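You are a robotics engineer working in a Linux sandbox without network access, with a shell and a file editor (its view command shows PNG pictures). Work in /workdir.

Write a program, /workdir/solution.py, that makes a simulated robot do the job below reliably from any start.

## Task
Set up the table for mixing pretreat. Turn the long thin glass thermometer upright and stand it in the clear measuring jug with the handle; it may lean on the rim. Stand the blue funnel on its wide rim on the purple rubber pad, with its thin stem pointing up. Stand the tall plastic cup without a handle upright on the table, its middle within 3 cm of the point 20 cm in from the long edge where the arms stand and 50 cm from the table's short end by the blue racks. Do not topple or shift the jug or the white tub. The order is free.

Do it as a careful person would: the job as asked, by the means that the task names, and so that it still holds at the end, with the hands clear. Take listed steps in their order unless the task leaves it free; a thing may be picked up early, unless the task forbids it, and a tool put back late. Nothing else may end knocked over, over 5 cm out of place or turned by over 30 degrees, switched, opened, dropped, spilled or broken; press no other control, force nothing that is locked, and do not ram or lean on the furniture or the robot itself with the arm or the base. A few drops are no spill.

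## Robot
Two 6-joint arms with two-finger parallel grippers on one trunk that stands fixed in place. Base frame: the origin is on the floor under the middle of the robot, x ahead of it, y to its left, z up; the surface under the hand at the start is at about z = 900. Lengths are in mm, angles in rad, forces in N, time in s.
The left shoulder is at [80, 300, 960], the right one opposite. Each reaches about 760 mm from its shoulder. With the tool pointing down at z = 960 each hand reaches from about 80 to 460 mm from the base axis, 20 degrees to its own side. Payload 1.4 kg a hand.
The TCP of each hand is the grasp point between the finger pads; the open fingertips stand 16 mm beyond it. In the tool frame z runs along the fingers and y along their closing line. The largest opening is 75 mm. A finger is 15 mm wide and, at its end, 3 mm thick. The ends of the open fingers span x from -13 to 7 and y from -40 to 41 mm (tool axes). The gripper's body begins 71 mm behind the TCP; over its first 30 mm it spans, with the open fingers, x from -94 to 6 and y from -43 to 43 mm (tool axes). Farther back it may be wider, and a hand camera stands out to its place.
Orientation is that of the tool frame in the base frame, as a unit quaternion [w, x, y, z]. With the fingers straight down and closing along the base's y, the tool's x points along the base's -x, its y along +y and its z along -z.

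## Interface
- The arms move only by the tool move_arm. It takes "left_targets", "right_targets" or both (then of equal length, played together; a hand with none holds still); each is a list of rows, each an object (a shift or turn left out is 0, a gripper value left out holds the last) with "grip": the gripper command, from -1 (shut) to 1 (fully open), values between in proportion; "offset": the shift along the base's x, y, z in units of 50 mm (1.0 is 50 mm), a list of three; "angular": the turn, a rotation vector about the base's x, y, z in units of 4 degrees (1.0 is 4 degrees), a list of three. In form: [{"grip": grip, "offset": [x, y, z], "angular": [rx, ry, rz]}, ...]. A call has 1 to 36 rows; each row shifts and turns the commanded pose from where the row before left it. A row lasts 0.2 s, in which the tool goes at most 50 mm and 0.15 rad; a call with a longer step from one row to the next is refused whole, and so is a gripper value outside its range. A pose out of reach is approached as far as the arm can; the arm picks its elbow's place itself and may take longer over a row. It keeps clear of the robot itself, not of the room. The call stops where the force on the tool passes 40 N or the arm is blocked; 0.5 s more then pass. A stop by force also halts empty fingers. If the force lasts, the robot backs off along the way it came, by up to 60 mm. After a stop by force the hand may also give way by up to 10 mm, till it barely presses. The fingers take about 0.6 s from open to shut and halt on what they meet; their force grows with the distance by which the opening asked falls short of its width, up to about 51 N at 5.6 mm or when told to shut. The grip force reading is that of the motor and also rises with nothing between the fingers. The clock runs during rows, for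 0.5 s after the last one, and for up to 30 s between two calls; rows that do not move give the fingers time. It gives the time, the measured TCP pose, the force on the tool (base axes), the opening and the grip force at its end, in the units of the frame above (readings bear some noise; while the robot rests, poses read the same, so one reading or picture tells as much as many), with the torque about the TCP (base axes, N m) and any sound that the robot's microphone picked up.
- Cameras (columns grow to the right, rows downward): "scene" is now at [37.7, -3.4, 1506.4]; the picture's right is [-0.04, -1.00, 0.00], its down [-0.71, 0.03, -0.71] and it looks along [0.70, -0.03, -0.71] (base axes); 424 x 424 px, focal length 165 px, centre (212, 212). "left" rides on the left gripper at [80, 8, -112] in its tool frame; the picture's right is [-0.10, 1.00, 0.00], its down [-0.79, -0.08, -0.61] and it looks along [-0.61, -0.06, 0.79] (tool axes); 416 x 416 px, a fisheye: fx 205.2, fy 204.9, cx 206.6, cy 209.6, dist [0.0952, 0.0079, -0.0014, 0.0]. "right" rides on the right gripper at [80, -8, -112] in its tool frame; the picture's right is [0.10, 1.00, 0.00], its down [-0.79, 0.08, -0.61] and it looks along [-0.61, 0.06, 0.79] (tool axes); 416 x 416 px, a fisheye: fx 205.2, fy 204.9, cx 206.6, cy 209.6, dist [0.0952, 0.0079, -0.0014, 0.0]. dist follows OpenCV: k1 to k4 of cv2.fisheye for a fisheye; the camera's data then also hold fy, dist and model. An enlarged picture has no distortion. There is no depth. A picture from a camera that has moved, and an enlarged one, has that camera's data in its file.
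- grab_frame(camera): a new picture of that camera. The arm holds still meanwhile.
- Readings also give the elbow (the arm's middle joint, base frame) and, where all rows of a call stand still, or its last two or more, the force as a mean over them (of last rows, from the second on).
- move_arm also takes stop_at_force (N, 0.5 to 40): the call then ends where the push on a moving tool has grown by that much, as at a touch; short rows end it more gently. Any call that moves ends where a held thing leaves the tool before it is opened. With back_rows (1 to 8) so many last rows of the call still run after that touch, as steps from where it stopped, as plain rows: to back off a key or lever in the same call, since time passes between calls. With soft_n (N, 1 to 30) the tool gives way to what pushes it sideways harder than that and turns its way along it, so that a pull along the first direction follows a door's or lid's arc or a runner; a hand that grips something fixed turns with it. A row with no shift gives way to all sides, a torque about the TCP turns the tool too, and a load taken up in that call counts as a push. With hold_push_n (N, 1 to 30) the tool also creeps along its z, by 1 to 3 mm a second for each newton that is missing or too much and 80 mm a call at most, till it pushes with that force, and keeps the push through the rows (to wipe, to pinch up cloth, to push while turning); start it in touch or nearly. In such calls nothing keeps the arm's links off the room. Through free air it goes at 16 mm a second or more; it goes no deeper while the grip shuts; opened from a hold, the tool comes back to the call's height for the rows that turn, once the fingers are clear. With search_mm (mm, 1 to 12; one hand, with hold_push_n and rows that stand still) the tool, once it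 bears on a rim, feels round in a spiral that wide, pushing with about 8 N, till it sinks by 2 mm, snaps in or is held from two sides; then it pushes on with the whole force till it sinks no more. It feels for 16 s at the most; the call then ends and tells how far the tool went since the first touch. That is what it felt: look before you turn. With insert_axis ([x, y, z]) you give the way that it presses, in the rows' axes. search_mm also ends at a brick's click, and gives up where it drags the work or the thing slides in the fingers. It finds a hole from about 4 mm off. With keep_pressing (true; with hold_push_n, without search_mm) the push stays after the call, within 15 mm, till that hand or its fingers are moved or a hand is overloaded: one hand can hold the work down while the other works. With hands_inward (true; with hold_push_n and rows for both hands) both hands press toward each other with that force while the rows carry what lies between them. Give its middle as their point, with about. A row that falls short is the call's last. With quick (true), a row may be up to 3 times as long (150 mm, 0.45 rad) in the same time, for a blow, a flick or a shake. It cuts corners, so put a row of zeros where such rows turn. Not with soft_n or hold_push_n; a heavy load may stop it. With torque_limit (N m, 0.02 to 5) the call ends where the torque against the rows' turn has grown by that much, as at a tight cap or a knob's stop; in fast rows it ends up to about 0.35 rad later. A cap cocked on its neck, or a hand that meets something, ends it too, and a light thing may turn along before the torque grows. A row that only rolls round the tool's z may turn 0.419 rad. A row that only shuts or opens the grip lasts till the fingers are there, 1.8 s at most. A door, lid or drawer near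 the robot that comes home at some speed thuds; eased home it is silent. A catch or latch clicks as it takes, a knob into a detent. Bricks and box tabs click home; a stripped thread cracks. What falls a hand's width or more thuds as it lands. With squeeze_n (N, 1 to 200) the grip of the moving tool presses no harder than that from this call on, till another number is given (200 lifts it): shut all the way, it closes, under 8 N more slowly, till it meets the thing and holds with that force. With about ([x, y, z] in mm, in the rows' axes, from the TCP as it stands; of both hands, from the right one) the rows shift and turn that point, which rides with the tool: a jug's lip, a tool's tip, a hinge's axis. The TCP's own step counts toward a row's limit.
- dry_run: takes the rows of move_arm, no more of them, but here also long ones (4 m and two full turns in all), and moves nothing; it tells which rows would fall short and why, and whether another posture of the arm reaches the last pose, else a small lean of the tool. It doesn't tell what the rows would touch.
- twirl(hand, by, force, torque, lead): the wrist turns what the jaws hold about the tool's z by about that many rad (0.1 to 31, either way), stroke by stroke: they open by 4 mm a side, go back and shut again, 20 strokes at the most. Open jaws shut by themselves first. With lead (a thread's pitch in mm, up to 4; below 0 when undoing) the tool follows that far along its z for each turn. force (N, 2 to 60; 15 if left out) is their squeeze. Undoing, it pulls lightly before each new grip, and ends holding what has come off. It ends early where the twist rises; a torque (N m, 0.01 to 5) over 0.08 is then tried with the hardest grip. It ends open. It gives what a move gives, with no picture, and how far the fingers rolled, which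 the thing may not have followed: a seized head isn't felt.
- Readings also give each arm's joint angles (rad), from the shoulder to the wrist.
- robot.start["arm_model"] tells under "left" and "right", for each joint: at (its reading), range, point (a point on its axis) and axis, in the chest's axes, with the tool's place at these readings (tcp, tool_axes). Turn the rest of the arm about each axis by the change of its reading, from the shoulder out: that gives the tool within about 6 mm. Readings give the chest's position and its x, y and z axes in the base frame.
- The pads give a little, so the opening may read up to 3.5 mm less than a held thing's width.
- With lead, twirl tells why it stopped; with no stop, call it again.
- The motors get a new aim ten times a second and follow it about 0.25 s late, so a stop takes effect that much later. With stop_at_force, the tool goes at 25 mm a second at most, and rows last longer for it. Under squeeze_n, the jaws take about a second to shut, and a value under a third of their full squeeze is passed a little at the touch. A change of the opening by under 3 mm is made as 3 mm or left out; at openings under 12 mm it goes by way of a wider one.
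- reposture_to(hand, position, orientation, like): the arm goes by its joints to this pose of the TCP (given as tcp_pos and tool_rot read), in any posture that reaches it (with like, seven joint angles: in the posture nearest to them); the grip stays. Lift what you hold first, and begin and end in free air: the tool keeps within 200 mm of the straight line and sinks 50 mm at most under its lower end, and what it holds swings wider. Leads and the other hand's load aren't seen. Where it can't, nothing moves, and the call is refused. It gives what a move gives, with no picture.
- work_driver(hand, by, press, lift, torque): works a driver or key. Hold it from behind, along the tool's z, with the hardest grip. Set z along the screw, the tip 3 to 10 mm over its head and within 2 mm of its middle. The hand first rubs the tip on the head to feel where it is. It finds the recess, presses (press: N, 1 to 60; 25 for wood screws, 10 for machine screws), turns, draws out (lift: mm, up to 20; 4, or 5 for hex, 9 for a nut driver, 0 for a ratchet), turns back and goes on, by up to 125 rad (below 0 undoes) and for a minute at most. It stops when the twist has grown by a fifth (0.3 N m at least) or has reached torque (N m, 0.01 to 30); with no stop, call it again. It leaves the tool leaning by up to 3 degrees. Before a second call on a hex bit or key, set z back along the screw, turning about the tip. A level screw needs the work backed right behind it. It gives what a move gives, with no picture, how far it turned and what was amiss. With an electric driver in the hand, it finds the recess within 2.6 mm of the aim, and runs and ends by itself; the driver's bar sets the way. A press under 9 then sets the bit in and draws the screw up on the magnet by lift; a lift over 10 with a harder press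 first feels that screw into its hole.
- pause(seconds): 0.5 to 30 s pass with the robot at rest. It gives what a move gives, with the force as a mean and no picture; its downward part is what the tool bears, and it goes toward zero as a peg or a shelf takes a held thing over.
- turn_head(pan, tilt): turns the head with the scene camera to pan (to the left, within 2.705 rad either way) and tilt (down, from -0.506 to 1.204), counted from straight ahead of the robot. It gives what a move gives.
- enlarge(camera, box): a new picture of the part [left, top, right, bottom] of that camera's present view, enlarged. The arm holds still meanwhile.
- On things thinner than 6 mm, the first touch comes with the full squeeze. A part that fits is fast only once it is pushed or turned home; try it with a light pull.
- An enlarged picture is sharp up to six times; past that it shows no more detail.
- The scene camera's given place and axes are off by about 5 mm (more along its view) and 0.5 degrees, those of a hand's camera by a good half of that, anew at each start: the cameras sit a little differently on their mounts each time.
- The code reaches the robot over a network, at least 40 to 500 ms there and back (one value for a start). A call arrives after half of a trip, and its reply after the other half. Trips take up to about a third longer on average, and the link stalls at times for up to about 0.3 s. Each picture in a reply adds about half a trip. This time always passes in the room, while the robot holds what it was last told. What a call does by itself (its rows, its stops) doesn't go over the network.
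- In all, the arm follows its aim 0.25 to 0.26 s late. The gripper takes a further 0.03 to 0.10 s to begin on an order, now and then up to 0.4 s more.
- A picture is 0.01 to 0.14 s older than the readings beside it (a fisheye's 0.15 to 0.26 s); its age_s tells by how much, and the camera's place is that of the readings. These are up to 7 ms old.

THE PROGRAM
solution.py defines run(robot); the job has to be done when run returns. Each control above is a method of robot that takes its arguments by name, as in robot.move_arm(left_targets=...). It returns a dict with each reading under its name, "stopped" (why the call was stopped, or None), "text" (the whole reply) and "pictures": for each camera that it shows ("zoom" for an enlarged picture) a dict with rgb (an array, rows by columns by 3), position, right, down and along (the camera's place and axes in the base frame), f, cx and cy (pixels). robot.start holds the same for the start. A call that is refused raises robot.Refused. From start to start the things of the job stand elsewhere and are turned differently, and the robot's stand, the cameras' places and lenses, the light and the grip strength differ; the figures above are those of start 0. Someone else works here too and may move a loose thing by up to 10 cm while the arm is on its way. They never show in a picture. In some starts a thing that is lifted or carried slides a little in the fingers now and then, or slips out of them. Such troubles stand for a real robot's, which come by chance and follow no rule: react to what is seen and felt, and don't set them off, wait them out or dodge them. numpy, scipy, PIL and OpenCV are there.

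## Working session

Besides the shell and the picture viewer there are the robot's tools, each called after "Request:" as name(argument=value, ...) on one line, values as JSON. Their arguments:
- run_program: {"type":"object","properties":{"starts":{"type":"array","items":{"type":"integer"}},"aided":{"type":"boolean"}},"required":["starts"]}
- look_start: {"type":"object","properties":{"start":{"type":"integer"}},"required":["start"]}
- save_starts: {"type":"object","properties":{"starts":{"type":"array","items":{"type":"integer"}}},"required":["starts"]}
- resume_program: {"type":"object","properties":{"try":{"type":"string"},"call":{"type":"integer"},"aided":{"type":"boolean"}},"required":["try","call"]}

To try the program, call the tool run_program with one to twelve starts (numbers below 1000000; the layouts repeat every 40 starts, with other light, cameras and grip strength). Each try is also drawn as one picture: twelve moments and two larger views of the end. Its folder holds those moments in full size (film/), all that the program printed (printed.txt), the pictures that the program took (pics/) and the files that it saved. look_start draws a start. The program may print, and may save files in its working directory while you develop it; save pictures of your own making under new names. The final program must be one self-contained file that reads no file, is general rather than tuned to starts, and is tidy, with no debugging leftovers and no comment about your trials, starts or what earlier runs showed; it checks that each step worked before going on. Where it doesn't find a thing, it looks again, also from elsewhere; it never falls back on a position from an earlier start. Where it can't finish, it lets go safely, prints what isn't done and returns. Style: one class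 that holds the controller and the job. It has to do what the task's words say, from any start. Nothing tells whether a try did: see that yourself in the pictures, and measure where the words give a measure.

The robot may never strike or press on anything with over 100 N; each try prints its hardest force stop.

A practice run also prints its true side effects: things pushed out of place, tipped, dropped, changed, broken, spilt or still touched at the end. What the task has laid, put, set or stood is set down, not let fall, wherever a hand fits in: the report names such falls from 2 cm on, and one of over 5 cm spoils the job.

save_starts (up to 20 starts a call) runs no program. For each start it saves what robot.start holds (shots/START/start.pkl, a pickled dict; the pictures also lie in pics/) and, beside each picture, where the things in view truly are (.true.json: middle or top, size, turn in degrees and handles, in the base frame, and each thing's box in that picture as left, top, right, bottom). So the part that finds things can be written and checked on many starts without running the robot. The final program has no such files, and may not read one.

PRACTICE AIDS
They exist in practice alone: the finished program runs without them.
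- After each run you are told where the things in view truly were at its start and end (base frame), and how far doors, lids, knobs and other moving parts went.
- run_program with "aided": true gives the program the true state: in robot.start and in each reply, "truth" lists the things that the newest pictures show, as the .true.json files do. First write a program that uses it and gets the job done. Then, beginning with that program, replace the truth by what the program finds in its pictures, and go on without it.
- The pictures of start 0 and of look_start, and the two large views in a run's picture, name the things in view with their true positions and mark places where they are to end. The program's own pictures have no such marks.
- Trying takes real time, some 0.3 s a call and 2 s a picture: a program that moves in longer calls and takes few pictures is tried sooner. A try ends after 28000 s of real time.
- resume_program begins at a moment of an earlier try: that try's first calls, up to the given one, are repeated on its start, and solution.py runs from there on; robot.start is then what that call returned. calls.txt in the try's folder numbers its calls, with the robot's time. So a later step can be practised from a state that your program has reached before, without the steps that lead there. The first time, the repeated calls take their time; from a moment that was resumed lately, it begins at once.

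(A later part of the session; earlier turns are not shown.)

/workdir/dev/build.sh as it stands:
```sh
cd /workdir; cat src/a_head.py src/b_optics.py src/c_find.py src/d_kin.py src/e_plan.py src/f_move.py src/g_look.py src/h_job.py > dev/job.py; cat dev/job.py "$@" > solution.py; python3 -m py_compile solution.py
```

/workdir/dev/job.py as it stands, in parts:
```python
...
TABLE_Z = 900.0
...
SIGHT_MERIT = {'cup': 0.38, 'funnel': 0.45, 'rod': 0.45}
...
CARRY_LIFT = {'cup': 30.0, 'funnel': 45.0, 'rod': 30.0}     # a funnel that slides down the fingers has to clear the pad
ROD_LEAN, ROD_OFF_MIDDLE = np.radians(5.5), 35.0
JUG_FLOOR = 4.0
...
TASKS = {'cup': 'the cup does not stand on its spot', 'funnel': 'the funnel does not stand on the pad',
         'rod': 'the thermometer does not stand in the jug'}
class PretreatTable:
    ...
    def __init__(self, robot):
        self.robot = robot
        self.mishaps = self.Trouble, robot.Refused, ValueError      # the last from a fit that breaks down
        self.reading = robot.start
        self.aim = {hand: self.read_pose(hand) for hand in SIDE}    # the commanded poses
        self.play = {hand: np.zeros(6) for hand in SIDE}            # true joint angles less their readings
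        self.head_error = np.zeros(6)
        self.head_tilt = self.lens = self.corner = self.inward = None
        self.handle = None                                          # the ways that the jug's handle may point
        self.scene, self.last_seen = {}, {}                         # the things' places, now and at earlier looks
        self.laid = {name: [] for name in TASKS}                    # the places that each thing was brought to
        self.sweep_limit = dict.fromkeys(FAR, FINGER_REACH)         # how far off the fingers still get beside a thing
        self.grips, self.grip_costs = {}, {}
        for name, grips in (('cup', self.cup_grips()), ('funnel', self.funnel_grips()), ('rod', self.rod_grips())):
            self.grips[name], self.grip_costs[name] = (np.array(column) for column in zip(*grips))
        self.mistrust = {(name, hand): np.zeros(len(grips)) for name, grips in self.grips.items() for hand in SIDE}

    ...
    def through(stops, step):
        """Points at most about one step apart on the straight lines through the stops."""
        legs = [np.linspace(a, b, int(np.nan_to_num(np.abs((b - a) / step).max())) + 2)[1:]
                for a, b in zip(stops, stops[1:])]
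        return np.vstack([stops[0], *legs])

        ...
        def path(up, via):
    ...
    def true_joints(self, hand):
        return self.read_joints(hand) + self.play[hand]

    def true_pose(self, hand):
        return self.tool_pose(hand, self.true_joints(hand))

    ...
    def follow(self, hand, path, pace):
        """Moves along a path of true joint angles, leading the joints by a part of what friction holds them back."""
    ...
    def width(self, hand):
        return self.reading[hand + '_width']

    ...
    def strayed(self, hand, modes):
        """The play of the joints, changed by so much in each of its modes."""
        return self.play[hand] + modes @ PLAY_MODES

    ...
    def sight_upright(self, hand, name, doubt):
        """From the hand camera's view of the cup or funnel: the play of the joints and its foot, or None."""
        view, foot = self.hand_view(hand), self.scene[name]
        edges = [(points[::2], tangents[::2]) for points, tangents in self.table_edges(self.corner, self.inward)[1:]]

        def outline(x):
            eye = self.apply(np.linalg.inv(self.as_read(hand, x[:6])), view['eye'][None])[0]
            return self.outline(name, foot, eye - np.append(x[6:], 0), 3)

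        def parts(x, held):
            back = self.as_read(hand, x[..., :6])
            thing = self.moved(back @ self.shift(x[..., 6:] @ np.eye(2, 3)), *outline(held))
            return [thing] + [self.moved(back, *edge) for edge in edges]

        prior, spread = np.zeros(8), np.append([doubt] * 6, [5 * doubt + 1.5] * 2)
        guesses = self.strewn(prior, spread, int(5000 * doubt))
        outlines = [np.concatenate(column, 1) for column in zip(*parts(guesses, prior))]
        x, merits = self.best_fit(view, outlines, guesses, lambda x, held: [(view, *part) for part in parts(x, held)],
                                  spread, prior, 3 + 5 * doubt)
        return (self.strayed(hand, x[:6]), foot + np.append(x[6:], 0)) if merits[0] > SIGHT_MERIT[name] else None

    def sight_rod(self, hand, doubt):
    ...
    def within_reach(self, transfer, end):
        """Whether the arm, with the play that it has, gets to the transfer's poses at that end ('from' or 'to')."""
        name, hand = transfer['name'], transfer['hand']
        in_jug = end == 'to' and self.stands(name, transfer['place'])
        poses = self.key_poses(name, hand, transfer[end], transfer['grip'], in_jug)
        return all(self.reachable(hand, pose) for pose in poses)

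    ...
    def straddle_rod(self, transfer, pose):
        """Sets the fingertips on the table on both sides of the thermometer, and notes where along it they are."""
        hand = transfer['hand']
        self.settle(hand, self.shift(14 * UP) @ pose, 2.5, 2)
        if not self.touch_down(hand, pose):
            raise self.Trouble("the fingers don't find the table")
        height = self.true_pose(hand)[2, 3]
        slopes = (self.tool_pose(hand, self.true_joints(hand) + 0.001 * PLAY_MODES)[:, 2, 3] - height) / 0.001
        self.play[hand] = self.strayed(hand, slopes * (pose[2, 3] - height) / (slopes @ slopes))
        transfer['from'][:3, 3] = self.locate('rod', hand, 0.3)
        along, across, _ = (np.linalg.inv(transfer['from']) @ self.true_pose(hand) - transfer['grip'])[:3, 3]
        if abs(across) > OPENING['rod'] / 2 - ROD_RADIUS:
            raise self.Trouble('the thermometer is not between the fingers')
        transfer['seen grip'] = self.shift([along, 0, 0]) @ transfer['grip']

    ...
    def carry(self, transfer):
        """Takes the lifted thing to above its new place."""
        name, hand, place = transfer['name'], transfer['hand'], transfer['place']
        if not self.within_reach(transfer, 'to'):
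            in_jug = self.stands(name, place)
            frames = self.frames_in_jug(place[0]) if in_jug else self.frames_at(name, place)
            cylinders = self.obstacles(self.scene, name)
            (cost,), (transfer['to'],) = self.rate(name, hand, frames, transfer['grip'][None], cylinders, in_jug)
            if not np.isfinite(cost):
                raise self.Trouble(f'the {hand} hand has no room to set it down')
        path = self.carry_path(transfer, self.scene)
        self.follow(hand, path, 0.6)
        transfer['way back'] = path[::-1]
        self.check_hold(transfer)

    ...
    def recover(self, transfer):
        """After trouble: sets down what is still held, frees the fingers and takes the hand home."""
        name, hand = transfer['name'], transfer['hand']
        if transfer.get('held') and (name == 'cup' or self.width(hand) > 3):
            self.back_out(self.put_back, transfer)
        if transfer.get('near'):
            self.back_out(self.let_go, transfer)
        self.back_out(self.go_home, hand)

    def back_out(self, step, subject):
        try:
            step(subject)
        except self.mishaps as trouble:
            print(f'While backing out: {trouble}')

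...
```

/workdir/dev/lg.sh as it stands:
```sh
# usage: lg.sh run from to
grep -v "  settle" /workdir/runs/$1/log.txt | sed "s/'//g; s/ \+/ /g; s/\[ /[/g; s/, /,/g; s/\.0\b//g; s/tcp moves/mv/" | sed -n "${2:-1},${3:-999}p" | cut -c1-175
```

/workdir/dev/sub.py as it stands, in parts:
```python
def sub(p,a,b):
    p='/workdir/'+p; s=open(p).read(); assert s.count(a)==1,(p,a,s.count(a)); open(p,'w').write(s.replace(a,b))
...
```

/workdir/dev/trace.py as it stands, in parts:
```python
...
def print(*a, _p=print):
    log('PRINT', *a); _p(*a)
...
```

```bash
cd /workdir && python3 - <<'E'
import glob,re,numpy as np
ok={0:[],1:[]}
for f in sorted(glob.glob('runs/0[3-5]*/log.txt')):
    L=open(f).read().split('\n'); name=None;k=0;last=None
    for i,l in enumerate(L):
        m=re.search(r'(MAKE|SWEEP) (\w+)',l)
        if m: name=m.group(2);kind=m.group(1);k=0
        if 'SURVEY' in l:
            m=re.search(r"'cup': \[(.*?)\]",l); last=m and m.group(1)
        if '  sight' in l and name=='cup':
            mer=re.findall(r'\[([^\]]*)\] tcp',l)[0].split()
            if 'does not see' in L[i+1]:
                nxt=next((re.search(r"'cup': \[(.*?)\]",x) for x in L[i:] if 'SURVEY' in x),None)
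                print(f[5:-8],kind,'look',k,mer,'before',last,'after',nxt and nxt.group(1))
            else: ok[min(k,1)].append((float(mer[0]),kind))
            k+=1
for k in ok:
  for kind in ('MAKE','SWEEP'):
    a=np.array([m for m,t in ok[k] if t==kind]); print(k,kind,len(a),np.percentile(a,[0,1,5,25,50]))
E
```

```text
033_start42 SWEEP look 1 ['22.', '95.', '3.'] before 810, 183, 900 after 851, 145, 900
033_start45 MAKE look 0 ['16.', '50.', '94.'] before 534, -64, 900 after 467, 3, 900
033_start56 SWEEP look 0 ['9.', '0.', '51.'] before 800, 244, 900 after 760, 299, 900
034_start51 MAKE look 0 ['18.', '74.', '83.'] before 646, 284, 900 after 698, 307, 900
039_start82 SWEEP look 1 ['15.', '49.', '15.'] before 816, 182, 900 after 726, 182, 900
048_start4024 SWEEP look 1 ['28.', '38.', '3.'] before 797, 319, 900 after 811, 387, 900
050_start4016 SWEEP look 1 ['3.', '0.', '54.'] before 795, 253, 900 after 745, 295, 900
050_start4023 SWEEP look 1 ['15.', '0.', '56.'] before 794, 112, 900 after 784, 18, 900
050_start4024 SWEEP look 1 ['22.', '77.', '18.'] before 797, 320, 900 after 747, 293, 900
056_start5024 SWEEP look 1 ['36.', '59.', '31.'] before 768, 313, 900 after 768, 313, 900
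056_start5024 SWEEP look 1 ['35.', '60.', '34.'] before 768, 313, 900 after 768, 313, 900
0 MAKE 93 [58.  58.  60.6 69.  74. ]
0 SWEEP 135 [41.   52.02 55.   60.   66.  ]
1 MAKE 117 [39.   44.48 52.6  61.   69.  ]
1 SWEEP 127 [43.   44.26 47.   55.   57.  ]
```

```bash
cd /workdir && grep -n "def free_path" -A75 src/d_kin.py; grep -n "def obstacles" -A14 src/d_kin.py; sh dev/lg.sh 043_start2026 | grep -n -B6 -A10 "left the tool" | head -40
```

```text
156:    def free_path(self, hand, start, end, cylinders, opening, load=None):
157-        """Joint angles from start to end, by way of higher poses where the direct way isn't clear."""
158-        def escapes(q):
159-            pose = self.tool_pose(hand, q)
160-            ways = [self.joints_for(hand, self.drawn_back(hand, pose, up, back))
161-                    for up, back in ((50, 20), (100, 50), (30, 90), (170, 90), (100, 0))]
162-            return [[]] + [[way] for way in ways if not np.isnan(way[0])]
163-
164-        def length(stops):
165-            return (np.abs(np.diff(stops, axis=0)) * JOINT_SWAY).sum() + 0.2 * len(stops)
166-
167-        high = [np.array([base, *shape, *wrist]) for base in (start[0], end[0], start[0] + 0.5, start[0] - 0.5)
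168-                for shape in (HOME[1:4], LOOKOUT, (0.3, 0.6, 1.2), (0.2, 0.9, 0.6))
169-                for wrist in (start[4:], end[4:])]
170-        middles = [[]] + [[q] for q in high] + [[q, np.append(end[0], q[1:])] for q in high[:8]]
171-        options = [[start, *a, *b, *c, end] for a, b, c in itertools.product(escapes(start), middles, escapes(end))]
172-        options.sort(key=length)
173-        return self.clearest(hand, (self.through(stops, 0.04) for stops in options), cylinders, opening, load)
174-
175-    def low_path(self, hand, start, end, cylinders, load):
176-        """Joint angles from start to end that keep the load low and well over the table, in case it slips; or None."""
177-        def risk(q):
178-            middle = self.apply(self.tool_pose(hand, q), load[:, :3]).mean(-2)
179-            height = middle[..., 2] - TABLE_Z
180-            overhang = np.maximum(80 + height / 2 - self.edge_gap(middle), 0)
181-            tight = np.maximum(55 - self.clearance(hand, q, cylinders, 10, load), 0)
182-            return 0.3 + (height / 100) ** 2 + (overhang / 30) ** 2 + (tight / 8) ** 2 + self.strain(q).sum(-1)
183-
184-        def toil(bends):
185-            """The path's squared steps, weighed by their risk, and how that sum changes with each bend."""
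186-            q = guess + tents @ bends.reshape(-1, 6)
187-            risks, moves = risk(q + 1e-4 * np.eye(7, 6, -1)[:, None]), np.diff(q, axis=0) * JOINT_SWAY
188-            weights, squares = risks[0, 1:] + risks[0, :-1], (moves ** 2).sum(1)
189-            slopes = ((risks[1:] - risks[0]).T[1:-1] / 1e-4 * (squares[1:] + squares[:-1])[:, None]
190-                      - 2 * JOINT_SWAY * np.diff(weights[:, None] * moves, axis=0))
191-            return weights @ squares, (tents[1:-1].T @ slopes).ravel()
192-
193-        if np.isnan([start, end]).any():
194-            return None
195-        plain = self.free_path(hand, start, end, cylinders, 10, load)
196-        guess = self.through([start, end], 0.04) if plain is None else plain
197-        tents = np.maximum(1 - np.abs(np.linspace(0, 12, len(guess))[:, None] - np.arange(1, 12)), 0)
198-        fit = minimize(toil, np.zeros(6 * tents.shape[1]), jac=True, method='L-BFGS-B', options={'maxiter': 100})
199-        low, high = JOINT_LOW + self.play[hand], JOINT_HIGH + self.play[hand]
200-        bent = self.through(np.clip(guess + tents @ fit.x.reshape(-1, 6), low, high), 0.04)
201-        return self.clearest(hand, [path for path in (bent, plain) if path is not None], cylinders, 10, load)
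202-
203-    def level_path(self, hand, start, end, cylinders, load):
204-        """Joint angles between two poses that differ by a turn about the vertical: as low and short as is clear."""
205-        a, b = start[:3, 3], end[:3, 3]
206-        turned = end[:3, :3] @ start[:3, :3].T
207-        twist = np.arctan2(turned[1, 0], turned[0, 0]) - self.bearing(hand, b) + self.bearing(hand, a)
208-        roll = self.joints_for(hand, start)[5] - self.joints_for(hand, end)[5]
209-        twist = (twist - roll + np.pi) % (2 * np.pi) - np.pi + roll
210-
211-        def path(up, via):
212-            level = max(a[2], b[2]) + up
213-            over_a, over_b = (self.drawn_back(hand, pose, level - pose[2, 3], 0.5 * (level - pose[2, 3]))[:3, 3]
214-                              for pose in (start, end))
215-            middle = [] if via is None else [(*via[:2], level, twist / 2)]
216-            stops = np.array([(*a, 0), (*over_a, 0), *middle, (*over_b, twist), (*b, twist)])
217-            track = self.through(stops, np.array([15, 15, 15, 0.06]))
218-            angles = self.bearing(hand, track[:, :3]) - self.bearing(hand, a) + track[:, 3]
219-            return self.joints_for(hand, self.shift(track[:, :3]) @ self.turn(2, angles) @ self.shift(-a) @ start)
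220-
221-        vias = sorted(self.grid(70, 50), key=lambda p: np.linalg.norm((p - a)[:2]) + np.linalg.norm((p - b)[:2]))
222-        paths = (path(up, via) for up in (0, 13, 25, 50, 80, 125, 150) for via in [None, *vias[:50]])
223-        return self.clearest(hand, paths, cylinders, 10, load)
224-
225-    def grid(self, margin, step):
226-        """Points on the free part of the table that one of the hands comes near."""
227-        points = self.on_table(*np.meshgrid(np.arange(margin, TABLE_DEPTH - margin, step),
228-                                            np.arange(margin, WORK_LENGTH - margin, step))).reshape(-1, 3)
229-        return points[np.min([np.linalg.norm(points - self.mount(hand), axis=1) for hand in SIDE], axis=0) < 700]
230-
97:    def obstacles(self, scene, *skip):
98-        """The trunk, the press and a scene's things as cylinders; what doesn't show counts where it last was."""
99-        press = self.on_table(0, WORK_LENGTH + 9000)
100-        places = {**self.last_seen, **scene}
101-        things = [self.cylinders_of(name, place) for name, place in places.items() if name not in skip]
102-        return np.vstack([(0, 0, 70, 0, 1600), (*press[:2], 9000, 0, PRESS_TOP), *things])
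103-
104-    @staticmethod
105-    def body_balls(name):
106-        """A thing of the job as balls (x, y, z, radius) in its own frame."""
107-        if name == 'rod':
108-            return np.array([(x, 0, 0, 6) for x in np.linspace(5, ROD_LENGTH - 5, 15)])
109-        around = np.linspace(0, 2 * np.pi, 10, endpoint=False)
110-        rings = {'cup': [(28, 8, 8), (20, 60, 22), (24, 118, 25)], 'funnel': [(68, 8, 8), (30, 20, 18)]}[name]
111-        return np.array([(r * np.cos(a), r * np.sin(a), z, size) for r, z, size in rings for a in around])grep: /workdir/runs/043_start2026/log.txt: No such file or directory
```

```bash
cd /workdir && diff -r src src_bak_053 && python3 - <<'E'
import sys; sys.path.insert(0,'dev')
from sub import *
import inspect; print(inspect.getsource(sub))
E
sed -n 1,20p dev/sub.py
```

```text
def sub(p,a,b):
    p='/workdir/'+p; s=open(p).read(); assert s.count(a)==1,(p,a,s.count(a)); open(p,'w').write(s.replace(a,b))

def sub(p,a,b):
    p='/workdir/'+p; s=open(p).read(); assert s.count(a)==1,(p,a,s.count(a)); open(p,'w').write(s.replace(a,b))
def method(p,name,new):
    p='/workdir/'+p; s=open(p).read(); import re
    m=re.search(r'^(    @staticmethod\n)?    def %s\(.*?(?=^    def |^    @|^    # ---|^def |\Z)'%name,s,re.S|re.M); assert m,name
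    open(p,'w').write(s[:m.start()]+(new.strip('\n')+'\n\n' if new else '')+s[m.end():])
```

```bash
cd /workdir && python3 - <<'E'
import sys; sys.path.insert(0,'dev')
from sub import *
sub('src/a_head.py',"ROD_LEAN, ROD_OFF_MIDDLE =","CARRY_PACE = {'cup': 0.25, 'funnel': 0.6, 'rod': 0.6}       # a tall cup that slips at speed tips over as it lands\nROD_LEAN, ROD_OFF_MIDDLE =")
sub('src/a_head.py',"        self.sweep_limit =","        self.missed = {name: [] for name in TASKS}                  # and where a hand's camera didn't make it out\n        self.sweep_limit =")
sub('src/g_look.py','''        """From the hand camera's view of the cup or funnel: the play of the joints and its foot, or None."""
''','''        """From the hand camera's view of the cup or funnel: the play of the joints and its foot, or None.

        Where the hand missed it before and the scene camera still shows it, a fainter outline will do.
        """
''')
sub('src/g_look.py','''        return (self.strayed(hand, x[:6]), foot + np.append(x[6:], 0)) if merits[0] > SIGHT_MERIT[name] else None
''','''        faint = any(np.linalg.norm(foot - place) < 15 for place in self.missed[name])
        if merits[0] > SIGHT_MERIT[name] * (0.8 if faint else 1.0):
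            return self.strayed(hand, x[:6]), foot + np.append(x[6:], 0)
        self.missed[name].append(foot)
        return None
''')
sub('src/h_job.py',"""        self.follow(hand, path, 0.6)
        transfer['way back'] = path[::-1]
""","""        self.follow(hand, path, CARRY_PACE[name])
        transfer['way back'] = path[::-1]
""")
sub('src/h_job.py',"""        hand = transfer['hand']
        if 'way back' in transfer:
            self.follow(hand, self.through([self.true_joints(hand), *transfer['way back']], 0.04), 0.6)
""","""        name, hand = transfer['name'], transfer['hand']
        if 'way back' in transfer:
            self.follow(hand, self.through([self.true_joints(hand), *transfer['way back']], 0.04), CARRY_PACE[name])
""")
sub('src/h_job.py',"""        if transfer.get('held') and (name == 'cup' or self.width(hand) > 3):
            self.back_out(self.put_back, transfer)
""","""        if transfer.get('held'):
            slipped = 'left the tool' in str(self.reading['stopped'])
            if self.width(hand) > 3 or (name == 'cup' and not slipped):     # its wall can be too thin to be felt
                self.back_out(self.put_back, transfer)
            elif name != 'rod':
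                landed = self.true_pose(hand) @ np.linalg.inv(transfer['seen grip'])
                self.scene[name] = np.append(landed[:2, 3], TABLE_Z)
""")
E
sh dev/build.sh dev/trace.py; awk 'length>120' dev/job.py; diff dev/job.py clean_053.py | grep -c '^[<>]'
```

```text
28
```

Request:
run_program(starts=[5022,2026,4024,2036,5024,5015], aided=true)

```text
start 5022: the program ran to its end; ended at 481 s after 238 calls; force stops 0; side effects: none; picture: runs/057_start5022/film.png
truly, at the start (base frame, mm): lab thermometer middle [477.0, -67.0, 905.0], turned -118.0 degrees; measuring jug middle [547.0, -429.0, 972.0], turned -144.0 degrees; funnel middle [802.0, -131.0, 962.0], turned 79.0 degrees; rubber pad middle [477.0, 209.0, 906.0], turned -57.0 degrees; plastic cup middle [827.0, 170.0, 970.0], turned 42.0 degrees; white table far end top [780.0, -220.0, 900.0], turned 0.0 degrees; white ink tub middle [977.0, 41.0, 954.0], turned 60.0 degrees
truly, at the end (base frame, mm): lab thermometer middle [508.0, -421.0, 1053.0], turned -176.0 degrees; measuring jug middle [547.0, -429.0, 972.0], turned -144.0 degrees; funnel middle [470.0, 214.0, 974.0], turned 125.0 degrees; rubber pad middle [477.0, 209.0, 906.0], turned -57.0 degrees; plastic cup middle [600.0, -201.0, 970.0], turned 27.0 degrees; white ink tub middle [977.0, 41.0, 954.0], turned 60.0 degrees
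The table is set.

start 2026: the program ran to its end; ended at 497 s after 272 calls; force stops 0; side effects: none; picture: runs/057_start2026/film.png
truly, at the start (base frame, mm): lab thermometer middle [478.0, 28.0, 905.0], turned 107.0 degrees; measuring jug middle [492.0, -340.0, 972.0], turned -122.0 degrees; funnel middle [683.0, -75.0, 962.0], turned -106.0 degrees; rubber pad middle [627.0, 180.0, 906.0], turned 128.0 degrees; plastic cup middle [831.0, 288.0, 970.0], turned -80.0 degrees; white table far end top [780.0, -120.0, 900.0], turned 0.0 degrees; white ink tub middle [932.0, -11.0, 954.0], turned -90.0 degrees
truly, at the end (base frame, mm): lab thermometer middle [460.0, -295.0, 1053.0], turned 139.0 degrees; measuring jug middle [492.0, -340.0, 972.0], turned -122.0 degrees; funnel middle [622.0, 164.0, 974.0], turned -86.0 degrees; rubber pad middle [627.0, 180.0, 906.0], turned 128.0 degrees; plastic cup middle [602.0, -98.0, 970.0], turned -118.0 degrees; white ink tub middle [932.0, -11.0, 954.0], turned -90.0 degrees
Moving the rod: the left arm stopped: stopped in row 6 (left hand): the held thing left the tool; the commanded pose is now the measured one
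Moving the rod: the left arm stopped: stopped in row 5 (left hand): the held thing left the tool; the commanded pose is now the measured one
Moving the rod: the right arm stopped: stopped in row 1 (right hand): the held thing left the tool; the commanded pose is now the measured one
The table is set.

start 4024: the program ran to its end; ended at 418 s after 200 calls; force stops 0; side effects: none; picture: runs/057_start4024/film.png
truly, at the start (base frame, mm): lab thermometer middle [463.0, 9.0, 905.0], turned 77.0 degrees; measuring jug middle [662.0, -335.0, 972.0], turned -20.0 degrees; funnel middle [645.0, -52.0, 962.0], turned 96.0 degrees; rubber pad middle [619.0, 329.0, 906.0], turned -60.0 degrees; plastic cup middle [797.0, 325.0, 970.0], turned -170.0 degrees; white table far end top [780.0, -20.0, 900.0], turned 0.0 degrees; white ink tub middle [874.0, -20.0, 954.0], turned -131.0 degrees; sleeve hoop middle [527.0, -604.0, 989.0], turned -16.0 degrees; sleeve hoop middle [543.0, -610.0, 974.0], turned 0.0 degrees
truly, at the end (base frame, mm): lab thermometer middle [607.0, -313.0, 1024.0], turned 165.0 degrees; measuring jug middle [662.0, -335.0, 972.0], turned -20.0 degrees; funnel middle [609.0, 326.0, 974.0], turned 128.0 degrees; rubber pad middle [619.0, 329.0, 906.0], turned -60.0 degrees; plastic cup middle [614.0, -6.0, 970.0], turned -124.0 degrees; white table far end top [780.0, -20.0, 900.0], turned 0.0 degrees; white ink tub middle [874.0, -20.0, 954.0], turned -131.0 degrees
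truly, parts that move: second cuff lock turns from 0 (shut) to 100 (open) degrees: -1 at the start, -1 to -1 on the way, -1 at the end
Moving the rod: the right arm stopped: stopped in row 6 (right hand): the held thing left the tool; the commanded pose is now the measured one
The table is set.

start 2036: the program ran to its end; ended at 249 s after 142 calls; force stops 0; side effects: none; picture: runs/057_start2036/film.png
truly, at the start (base frame, mm): lab thermometer middle [483.0, -96.0, 905.0], turned -68.0 degrees; measuring jug middle [513.0, -383.0, 972.0], turned 175.0 degrees; funnel middle [702.0, 38.0, 962.0], turned 162.0 degrees; rubber pad middle [457.0, 188.0, 906.0], turned -31.0 degrees; plastic cup middle [668.0, 191.0, 970.0], turned 16.0 degrees; white table far end top [730.0, -170.0, 900.0], turned 0.0 degrees; white ink tub middle [876.0, -84.0, 954.0], turned -3.0 degrees
truly, at the end (base frame, mm): lab thermometer middle [491.0, -348.0, 1053.0], turned 135.0 degrees; measuring jug middle [513.0, -383.0, 972.0], turned 175.0 degrees; funnel middle [447.0, 187.0, 974.0], turned 169.0 degrees; rubber pad middle [457.0, 188.0, 906.0], turned -31.0 degrees; plastic cup middle [553.0, -150.0, 970.0], turned -24.0 degrees; white ink tub middle [876.0, -84.0, 954.0], turned -3.0 degrees
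Moving the cup: the left arm stopped: stopped in row 22 (left hand): the held thing left the tool; the commanded pose is now the measured one
The table is set.

start 5024: the program ran to its end; ended at 544 s after 241 calls; force stops 0; side effects: none; picture: runs/057_start5024/film.png
truly, at the start (base frame, mm): lab thermometer middle [463.0, 9.0, 905.0], turned 77.0 degrees; measuring jug middle [662.0, -335.0, 972.0], turned -20.0 degrees; funnel middle [645.0, -52.0, 962.0], turned 96.0 degrees; rubber pad middle [619.0, 329.0, 906.0], turned -60.0 degrees; plastic cup middle [797.0, 325.0, 970.0], turned -170.0 degrees; white table far end top [780.0, -20.0, 900.0], turned 0.0 degrees; white ink tub middle [874.0, -20.0, 954.0], turned -131.0 degrees; sleeve hoop middle [527.0, -604.0, 989.0], turned -16.0 degrees; sleeve hoop middle [543.0, -610.0, 974.0], turned 0.0 degrees
truly, at the end (base frame, mm): lab thermometer middle [602.0, -314.0, 1029.0], turned -172.0 degrees; measuring jug middle [662.0, -335.0, 972.0], turned -20.0 degrees; funnel middle [607.0, 328.0, 974.0], turned 132.0 degrees; rubber pad middle [619.0, 329.0, 906.0], turned -60.0 degrees; plastic cup middle [608.0, -1.0, 970.0], turned 63.0 degrees; white table far end top [780.0, -20.0, 900.0], turned 0.0 degrees; white ink tub middle [874.0, -20.0, 954.0], turned -131.0 degrees; bar clamp middle [422.0, -804.0, 791.0], turned 0.0 degrees
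truly, parts that move: second cuff lock turns from 0 (shut) to 100 (open) degrees: -1 at the start, -1 to -1 on the way, -1 at the end
Moving the cup: no clear way for the left arm
The table is set.

start 5015: the program ran to its end; ended at 324 s after 164 calls; force stops 0; side effects: none; picture: runs/057_start5015/film.png
truly, at the start (base frame, mm): lab thermometer middle [469.0, 17.0, 905.0], turned -121.0 degrees; measuring jug middle [655.0, -335.0, 972.0], turned 70.0 degrees; funnel middle [788.0, -82.0, 962.0], turned 58.0 degrees; rubber pad middle [579.0, 265.0, 906.0], turned 39.0 degrees; plastic cup middle [746.0, 116.0, 970.0], turned 175.0 degrees; white table far end top [680.0, -120.0, 900.0], turned 0.0 degrees; white ink tub middle [1025.0, -9.0, 954.0], turned 68.0 degrees; sleeve hoop middle [427.0, -704.0, 989.0], turned -16.0 degrees; sleeve hoop middle [443.0, -710.0, 974.0], turned 0.0 degrees
truly, at the end (base frame, mm): lab thermometer middle [598.0, -351.0, 1053.0], turned -173.0 degrees; measuring jug middle [655.0, -335.0, 972.0], turned 70.0 degrees; funnel middle [576.0, 265.0, 974.0], turned 88.0 degrees; rubber pad middle [579.0, 265.0, 906.0], turned 39.0 degrees; plastic cup middle [512.0, -106.0, 970.0], turned 98.0 degrees; white ink tub middle [1025.0, -9.0, 954.0], turned 68.0 degrees; sleeve hoop middle [427.0, -704.0, 989.0], turned -16.0 degrees; sleeve hoop middle [443.0, -710.0, 974.0], turned 0.0 degrees
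truly, parts that move: second cuff lock turns from 0 (shut) to 100 (open) degrees: -1 at the start, -1 to -1 on the way, -1 at the end
The table is set.
```

```bash
cd /workdir && cp clean_053.py solution.py; sh dev/lg.sh 057_start2036 | grep -B8 -A6 "left the tool"; echo ------; sh dev/lg.sh 057_start5024 | grep -B12 -A12 "no clear way"; echo -----; for r in runs/057_*; do sh dev/lg.sh ${r#runs/} | awk '/MAKE/{n=$4} n=="cup" && / held /' | sed 's/.*foot/foot/' ; done
```

```text
#72 137s touch True [491.4 -344.2 1107.5] err [-0. 0. -8.8] calls 4
#74 138s rod [-0.7 3.5 9.2] [-1. 0.4] 2 end-jug [-9.2 12.6 2.6] way [-11.3 8. ] mid [496.1 -353.3 1051.1] TRUE [500,-358,1052
#89 155s SURVEY {pad: [447,194,912,-85,53,0],funnel: [451,193,912],cup: [662,199,900],jug: [522,-378,900],tub: [872,-76,900],rod: [522,-378,900,-9,10,99]} [funnel,rod]
#89 155s MAKE cup left cost 1 tilt 26 [-0.1 47.1 138.2] to [543. -143.4 900. ]
#92 164s sight [0.1 -0.2 1.1 1.8 -0.8 2.2] [-0.5 -0.2] [69. 97. 56.] mv [3.1 1. -6.4] TRUE [668,191,970] y16 t0 z[900,1040]
#95 168s sight [0.2 -0.3 1.2 1.6 -0.8 2.2] [-0.4 -0.1] [63. 95. 43.] mv [0.2 0.4 0.1] TRUE [668,191,970] y16 t0 z[900,1040]
#99 175s shut w 4.4 22.8
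#103 178s held [4 3 2 0 -1 47] [6 1 3 1 0 47] True foot [654.4 199.9 931.9] tilt 1 w 4.4 TRUE [658,193,1001] y18 t2 z[929,1074]
PRINT Moving the cup: the left arm stopped: stopped in row 22 (left hand): the held thing left the tool; the commanded pose is now the measured one
#104 185s RECOVER stopped in row 22 (left hand): the held thing left the tool; the commanded pose is now the measured one []
#114 197s SURVEY {pad: [447,194,912,-85,53,0],funnel: [451,193,912],cup: [617,56,900],jug: [522,-378,900],tub: [873,-76,900],rod: [522,-378,900,-9,10,99]} [funnel,rod]
#114 197s MAKE cup left cost 1 tilt 26 [-0.1 -47.1 138.2] to [543. -143.4 900. ]
#117 207s sight [-0. -0.1 1.3 1.5 -1.1 2.3] [1.1 0.2] [74. 33. 65.] mv [3.5 -1. -8.3] TRUE [623,49,970] y6 t0 z[900,1040]
#121 211s sight [-0. -0. 1.3 1.5 -1.2 2.3] [0.8 0.8] [63. 0. 58.] mv [0.2 -0.2 -0.7] TRUE [623,49,970] y6 t0 z[900,1040]
#125 219s shut w 2.8 27.6
#128 221s held [2 1 9 -1 2 44] [-2 -1 5 -10 4 44] True foot [613.9 65.1 939.3] tilt 2 w 2.8 TRUE [617,57,999] y-7 t2 z[926,1071]
------
#69 179s sight [0.1 6.1 -7.6 6. -0.4 1.4] [-4.8 -8.5] [91. 0. 64.] mv [0.9 6.7 4.9] TRUE [645,-52,962] y96 t0 z[900,1025]
#71 183s sight [0.1 5.8 -7.2 5.6 -0.4 1.3] [-2.1 -0.1] [86. 0. 37.] mv [-0.2 0.4 2.3] TRUE [645,-52,962] y96 t0 z[900,1025]
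#77 195s shut w 16.1 18.8
#80 199s held [-1 0 -3 1 0 86] True foot [630.6 -62.2 947.1] tilt 1 w 16.1 TRUE [630,-43,1012] y96 t1 z[949,1076]
#82 204s held [-1 0 0 0 0 84] True foot [601.9 320.6 952.7] tilt 2 w 16.1 TRUE [585,324,1009] y131 t1 z[945,1072]
#86 214s touch True [624.5 325.7 1017.5] err [1.4 -0.2 2.8] calls 2
#94 225s SURVEY {pad: [625,324,912,-50,87,0],rod: [437,-139,905,23,97,0],funnel: [623,318,912],cup: [732,405,900],jug: [657,-331,900],tub: [883,-22,900]} [funnel]
#94 225s MAKE cup left cost 2.3 tilt 26 [-0.1 -47.1 138.2] to [608.5 -5.7 900. ]
#97 238s sight [-0.4 5.2 -6.5 5. 0.3 0.9] [-5.1 -0.9] [72. 37. 64.] mv [-4.2 -2.1 10.3] TRUE [724,408,970] y105 t0 z[900,1040]
#100 243s sight [-0.4 4.7 -6.1 4.6 0.4 1.2] [-1.2 -0.2] [47. 15. 39.] mv [-0.3 -0.1 2.8] TRUE [724,408,970] y105 t0 z[900,1040]
#104 252s shut w 5.3 27
#107 255s held [-3 -3 5 -4 3 45] [-5 -2 3 -8 3 45] True foot [724.6 406. 943.3] tilt 6 w 5.3 TRUE [715,404,1003] y104 t1 z[932,1074]
PRINT Moving the cup: no clear way for the left arm
#107 255s RECOVER None []
#111 265s touch True [716.6 357.3 1032.6] err [4.9 0.2 5.3] calls 2
#119 276s SURVEY {pad: [626,324,912,-50,87,0],rod: [437,-139,905,23,97,0],funnel: [623,318,912],cup: [739,401,900],jug: [657,-331,900],tub: [883,-22,900]} [funnel]
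#119 276s MAKE cup left cost 3.4 tilt 22 [0.2 47.3 139.9] to [608.5 -5.7 900. ]
#122 289s sight [-0.2 5.4 -6.9 5.4 0.9 0.9] [-4. -1.] [68. 42. 61.] mv [-4. -2.4 9.5] TRUE [730,404,970] y104 t0 z[900,1040]
#124 293s sight [-0.2 5. -6.6 5. 1. 0.8] [-1.4 0.1] [66. 45. 21.] mv [-0.2 -0.3 2.3] TRUE [730,404,970] y104 t0 z[900,1040]
#130 304s shut w 5.3 26.5
#133 307s held [-1 0 -3 -1 0 57] [-1 0 -3 -1 0 57] True foot [724.2 398.2 934.3] tilt 2 w 5.3 TRUE [721,402,1005] y105 t1 z[934,1075]
#137 327s held [-1 0 -1 -1 0 53] [-1 0 -1 -1 0 53] True foot [599.7 -0.1 930.4] tilt 2 w 5.3 TRUE [599,16,995] y61 t1 z[924,1066]
#141 336s touch True [630. 36.4 1040.2] err [6.2 -0.7 2.8] calls 3
#149 349s SURVEY {pad: [626,324,912,-50,87,0],rod: [437,-139,905,23,97,0],funnel: [623,318,912],cup: [628,2,900],jug: [657,-331,900],tub: [883,-21,900]} [funnel]
#149 349s MAKE cup right cost 0.2 tilt 32 [-1.8 47. 137. ] to [608.5 -5.7 900. ]
-----
foot [746.1 249.7 935.3] tilt 1 w 4.8 TRUE [741,252,1005] y-72 t0 z[934,1075]
foot [535.1 -0.5 928.7] tilt 1 w 4.4 TRUE [530,3,1000] y-110 t3 z[927,1073]
foot [528.3 -8. 924. ] tilt 1 w 3.7 TRUE [525,-6,992] y-108 t1 z[921,1063]
foot [592.9 -104.2 927.5] tilt 1 w 3.7 TRUE [588,-101,1000] y-118 t0 z[929,1070]
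foot [654.4 199.9 931.9] tilt 1 w 4.4 TRUE [658,193,1001] y18 t2 z[929,1074]
PRINT Moving the cup: the left arm stopped: stopped in row 22 (left hand): the held thing left the tool; the commanded pose is now the measured one
#104 185s RECOVER stopped in row 22 (left hand): the held thing left the tool; the commanded pose is now the measured one []
foot [613.9 65.1 939.3] tilt 2 w 2.8 TRUE [617,57,999] y-7 t2 z[926,1071]
foot [535.3 -134.5 938.7] tilt 1 w 1.8 TRUE [539,-137,991] y-24 t3 z[918,1065]
foot [727.3 169.4 942.6] tilt 3 w 2.6 TRUE [735,180,993] y-87 t3 z[920,1066]
foot [585. -7.4 936. ] tilt 3 w 2.6 TRUE [596,3,982] y-122 t3 z[908,1056]
foot [736.6 178.8 924.4] tilt 4 w 3.4 TRUE [734,182,994] y123 t4 z[919,1068]
foot [505.9 -109.4 927.9] tilt 2 w 3.1 TRUE [507,-101,994] y99 t3 z[921,1068]
foot [721.8 148.7 931.5] tilt 1 w 4 TRUE [707,147,1001] y58 t1 z[930,1072]
foot [573.8 -95.2 932.1] tilt 1 w 4 TRUE [561,-96,1001] y38 t1 z[930,1072]
foot [562.4 -105.6 932.1] tilt 1 w 4.6 TRUE [554,-107,1001] y37 t1 z[930,1073]
foot [588.3 -197.2 931. ] tilt 1 w 4.6 TRUE [582,-199,1002] y27 t1 z[930,1073]
foot [724.6 406. 943.3] tilt 6 w 5.3 TRUE [715,404,1003] y104 t1 z[932,1074]
foot [724.2 398.2 934.3] tilt 2 w 5.3 TRUE [721,402,1005] y105 t1 z[934,1075]
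foot [599.7 -0.1 930.4] tilt 2 w 5.3 TRUE [599,16,995] y61 t1 z[924,1066]
foot [622.4 6.9 934.2] tilt 1 w 3.5 TRUE [613,0,1001] y67 t1 z[931,1072]
foot [604.5 -12.2 926.2] tilt 2 w 3.5 TRUE [596,-13,992] y63 t1 z[920,1064]
```

```bash
cd /workdir && sh dev/build.sh && cp solution.py clean_058.py && cp -r src src_bak_058 && diff clean_053.py solution.py
```

```text
64a65
> CARRY_PACE = {'cup': 0.25, 'funnel': 0.6, 'rod': 0.6}       # a tall cup that slips at speed tips over as it lands
98a100
>         self.missed = {name: [] for name in TASKS}                  # and where a hand's camera didn't make it out
1279c1281,1284
<         """From the hand camera's view of the cup or funnel: the play of the joints and its foot, or None."""
---
>         """From the hand camera's view of the cup or funnel: the play of the joints and its foot, or None.
> 
>         Where the hand missed it before and the scene camera still shows it, a fainter outline will do.
>         """
1297c1302,1306
<         return (self.strayed(hand, x[:6]), foot + np.append(x[6:], 0)) if merits[0] > SIGHT_MERIT[name] else None
---
>         faint = any(np.linalg.norm(foot - place) < 15 for place in self.missed[name])
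>         if merits[0] > SIGHT_MERIT[name] * (0.8 if faint else 1.0):
>             return self.strayed(hand, x[:6]), foot + np.append(x[6:], 0)
>         self.missed[name].append(foot)
>         return None
1624c1633
<         self.follow(hand, path, 0.6)
---
>         self.follow(hand, path, CARRY_PACE[name])
1743c1752
<         hand = transfer['hand']
---
>         name, hand = transfer['name'], transfer['hand']
1745c1754
<             self.follow(hand, self.through([self.true_joints(hand), *transfer['way back']], 0.04), 0.6)
---
>             self.follow(hand, self.through([self.true_joints(hand), *transfer['way back']], 0.04), CARRY_PACE[name])
1751,1752c1760,1766
<         if transfer.get('held') and (name == 'cup' or self.width(hand) > 3):
<             self.back_out(self.put_back, transfer)
---
>         if transfer.get('held'):
>             slipped = 'left the tool' in str(self.reading['stopped'])
>             if self.width(hand) > 3 or (name == 'cup' and not slipped):     # its wall can be too thin to be felt
>                 self.back_out(self.put_back, transfer)
>             elif name != 'rod':
>                 landed = self.true_pose(hand) @ np.linalg.inv(transfer['seen grip'])
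>                 self.scene[name] = np.append(landed[:2, 3], TABLE_Z)
```

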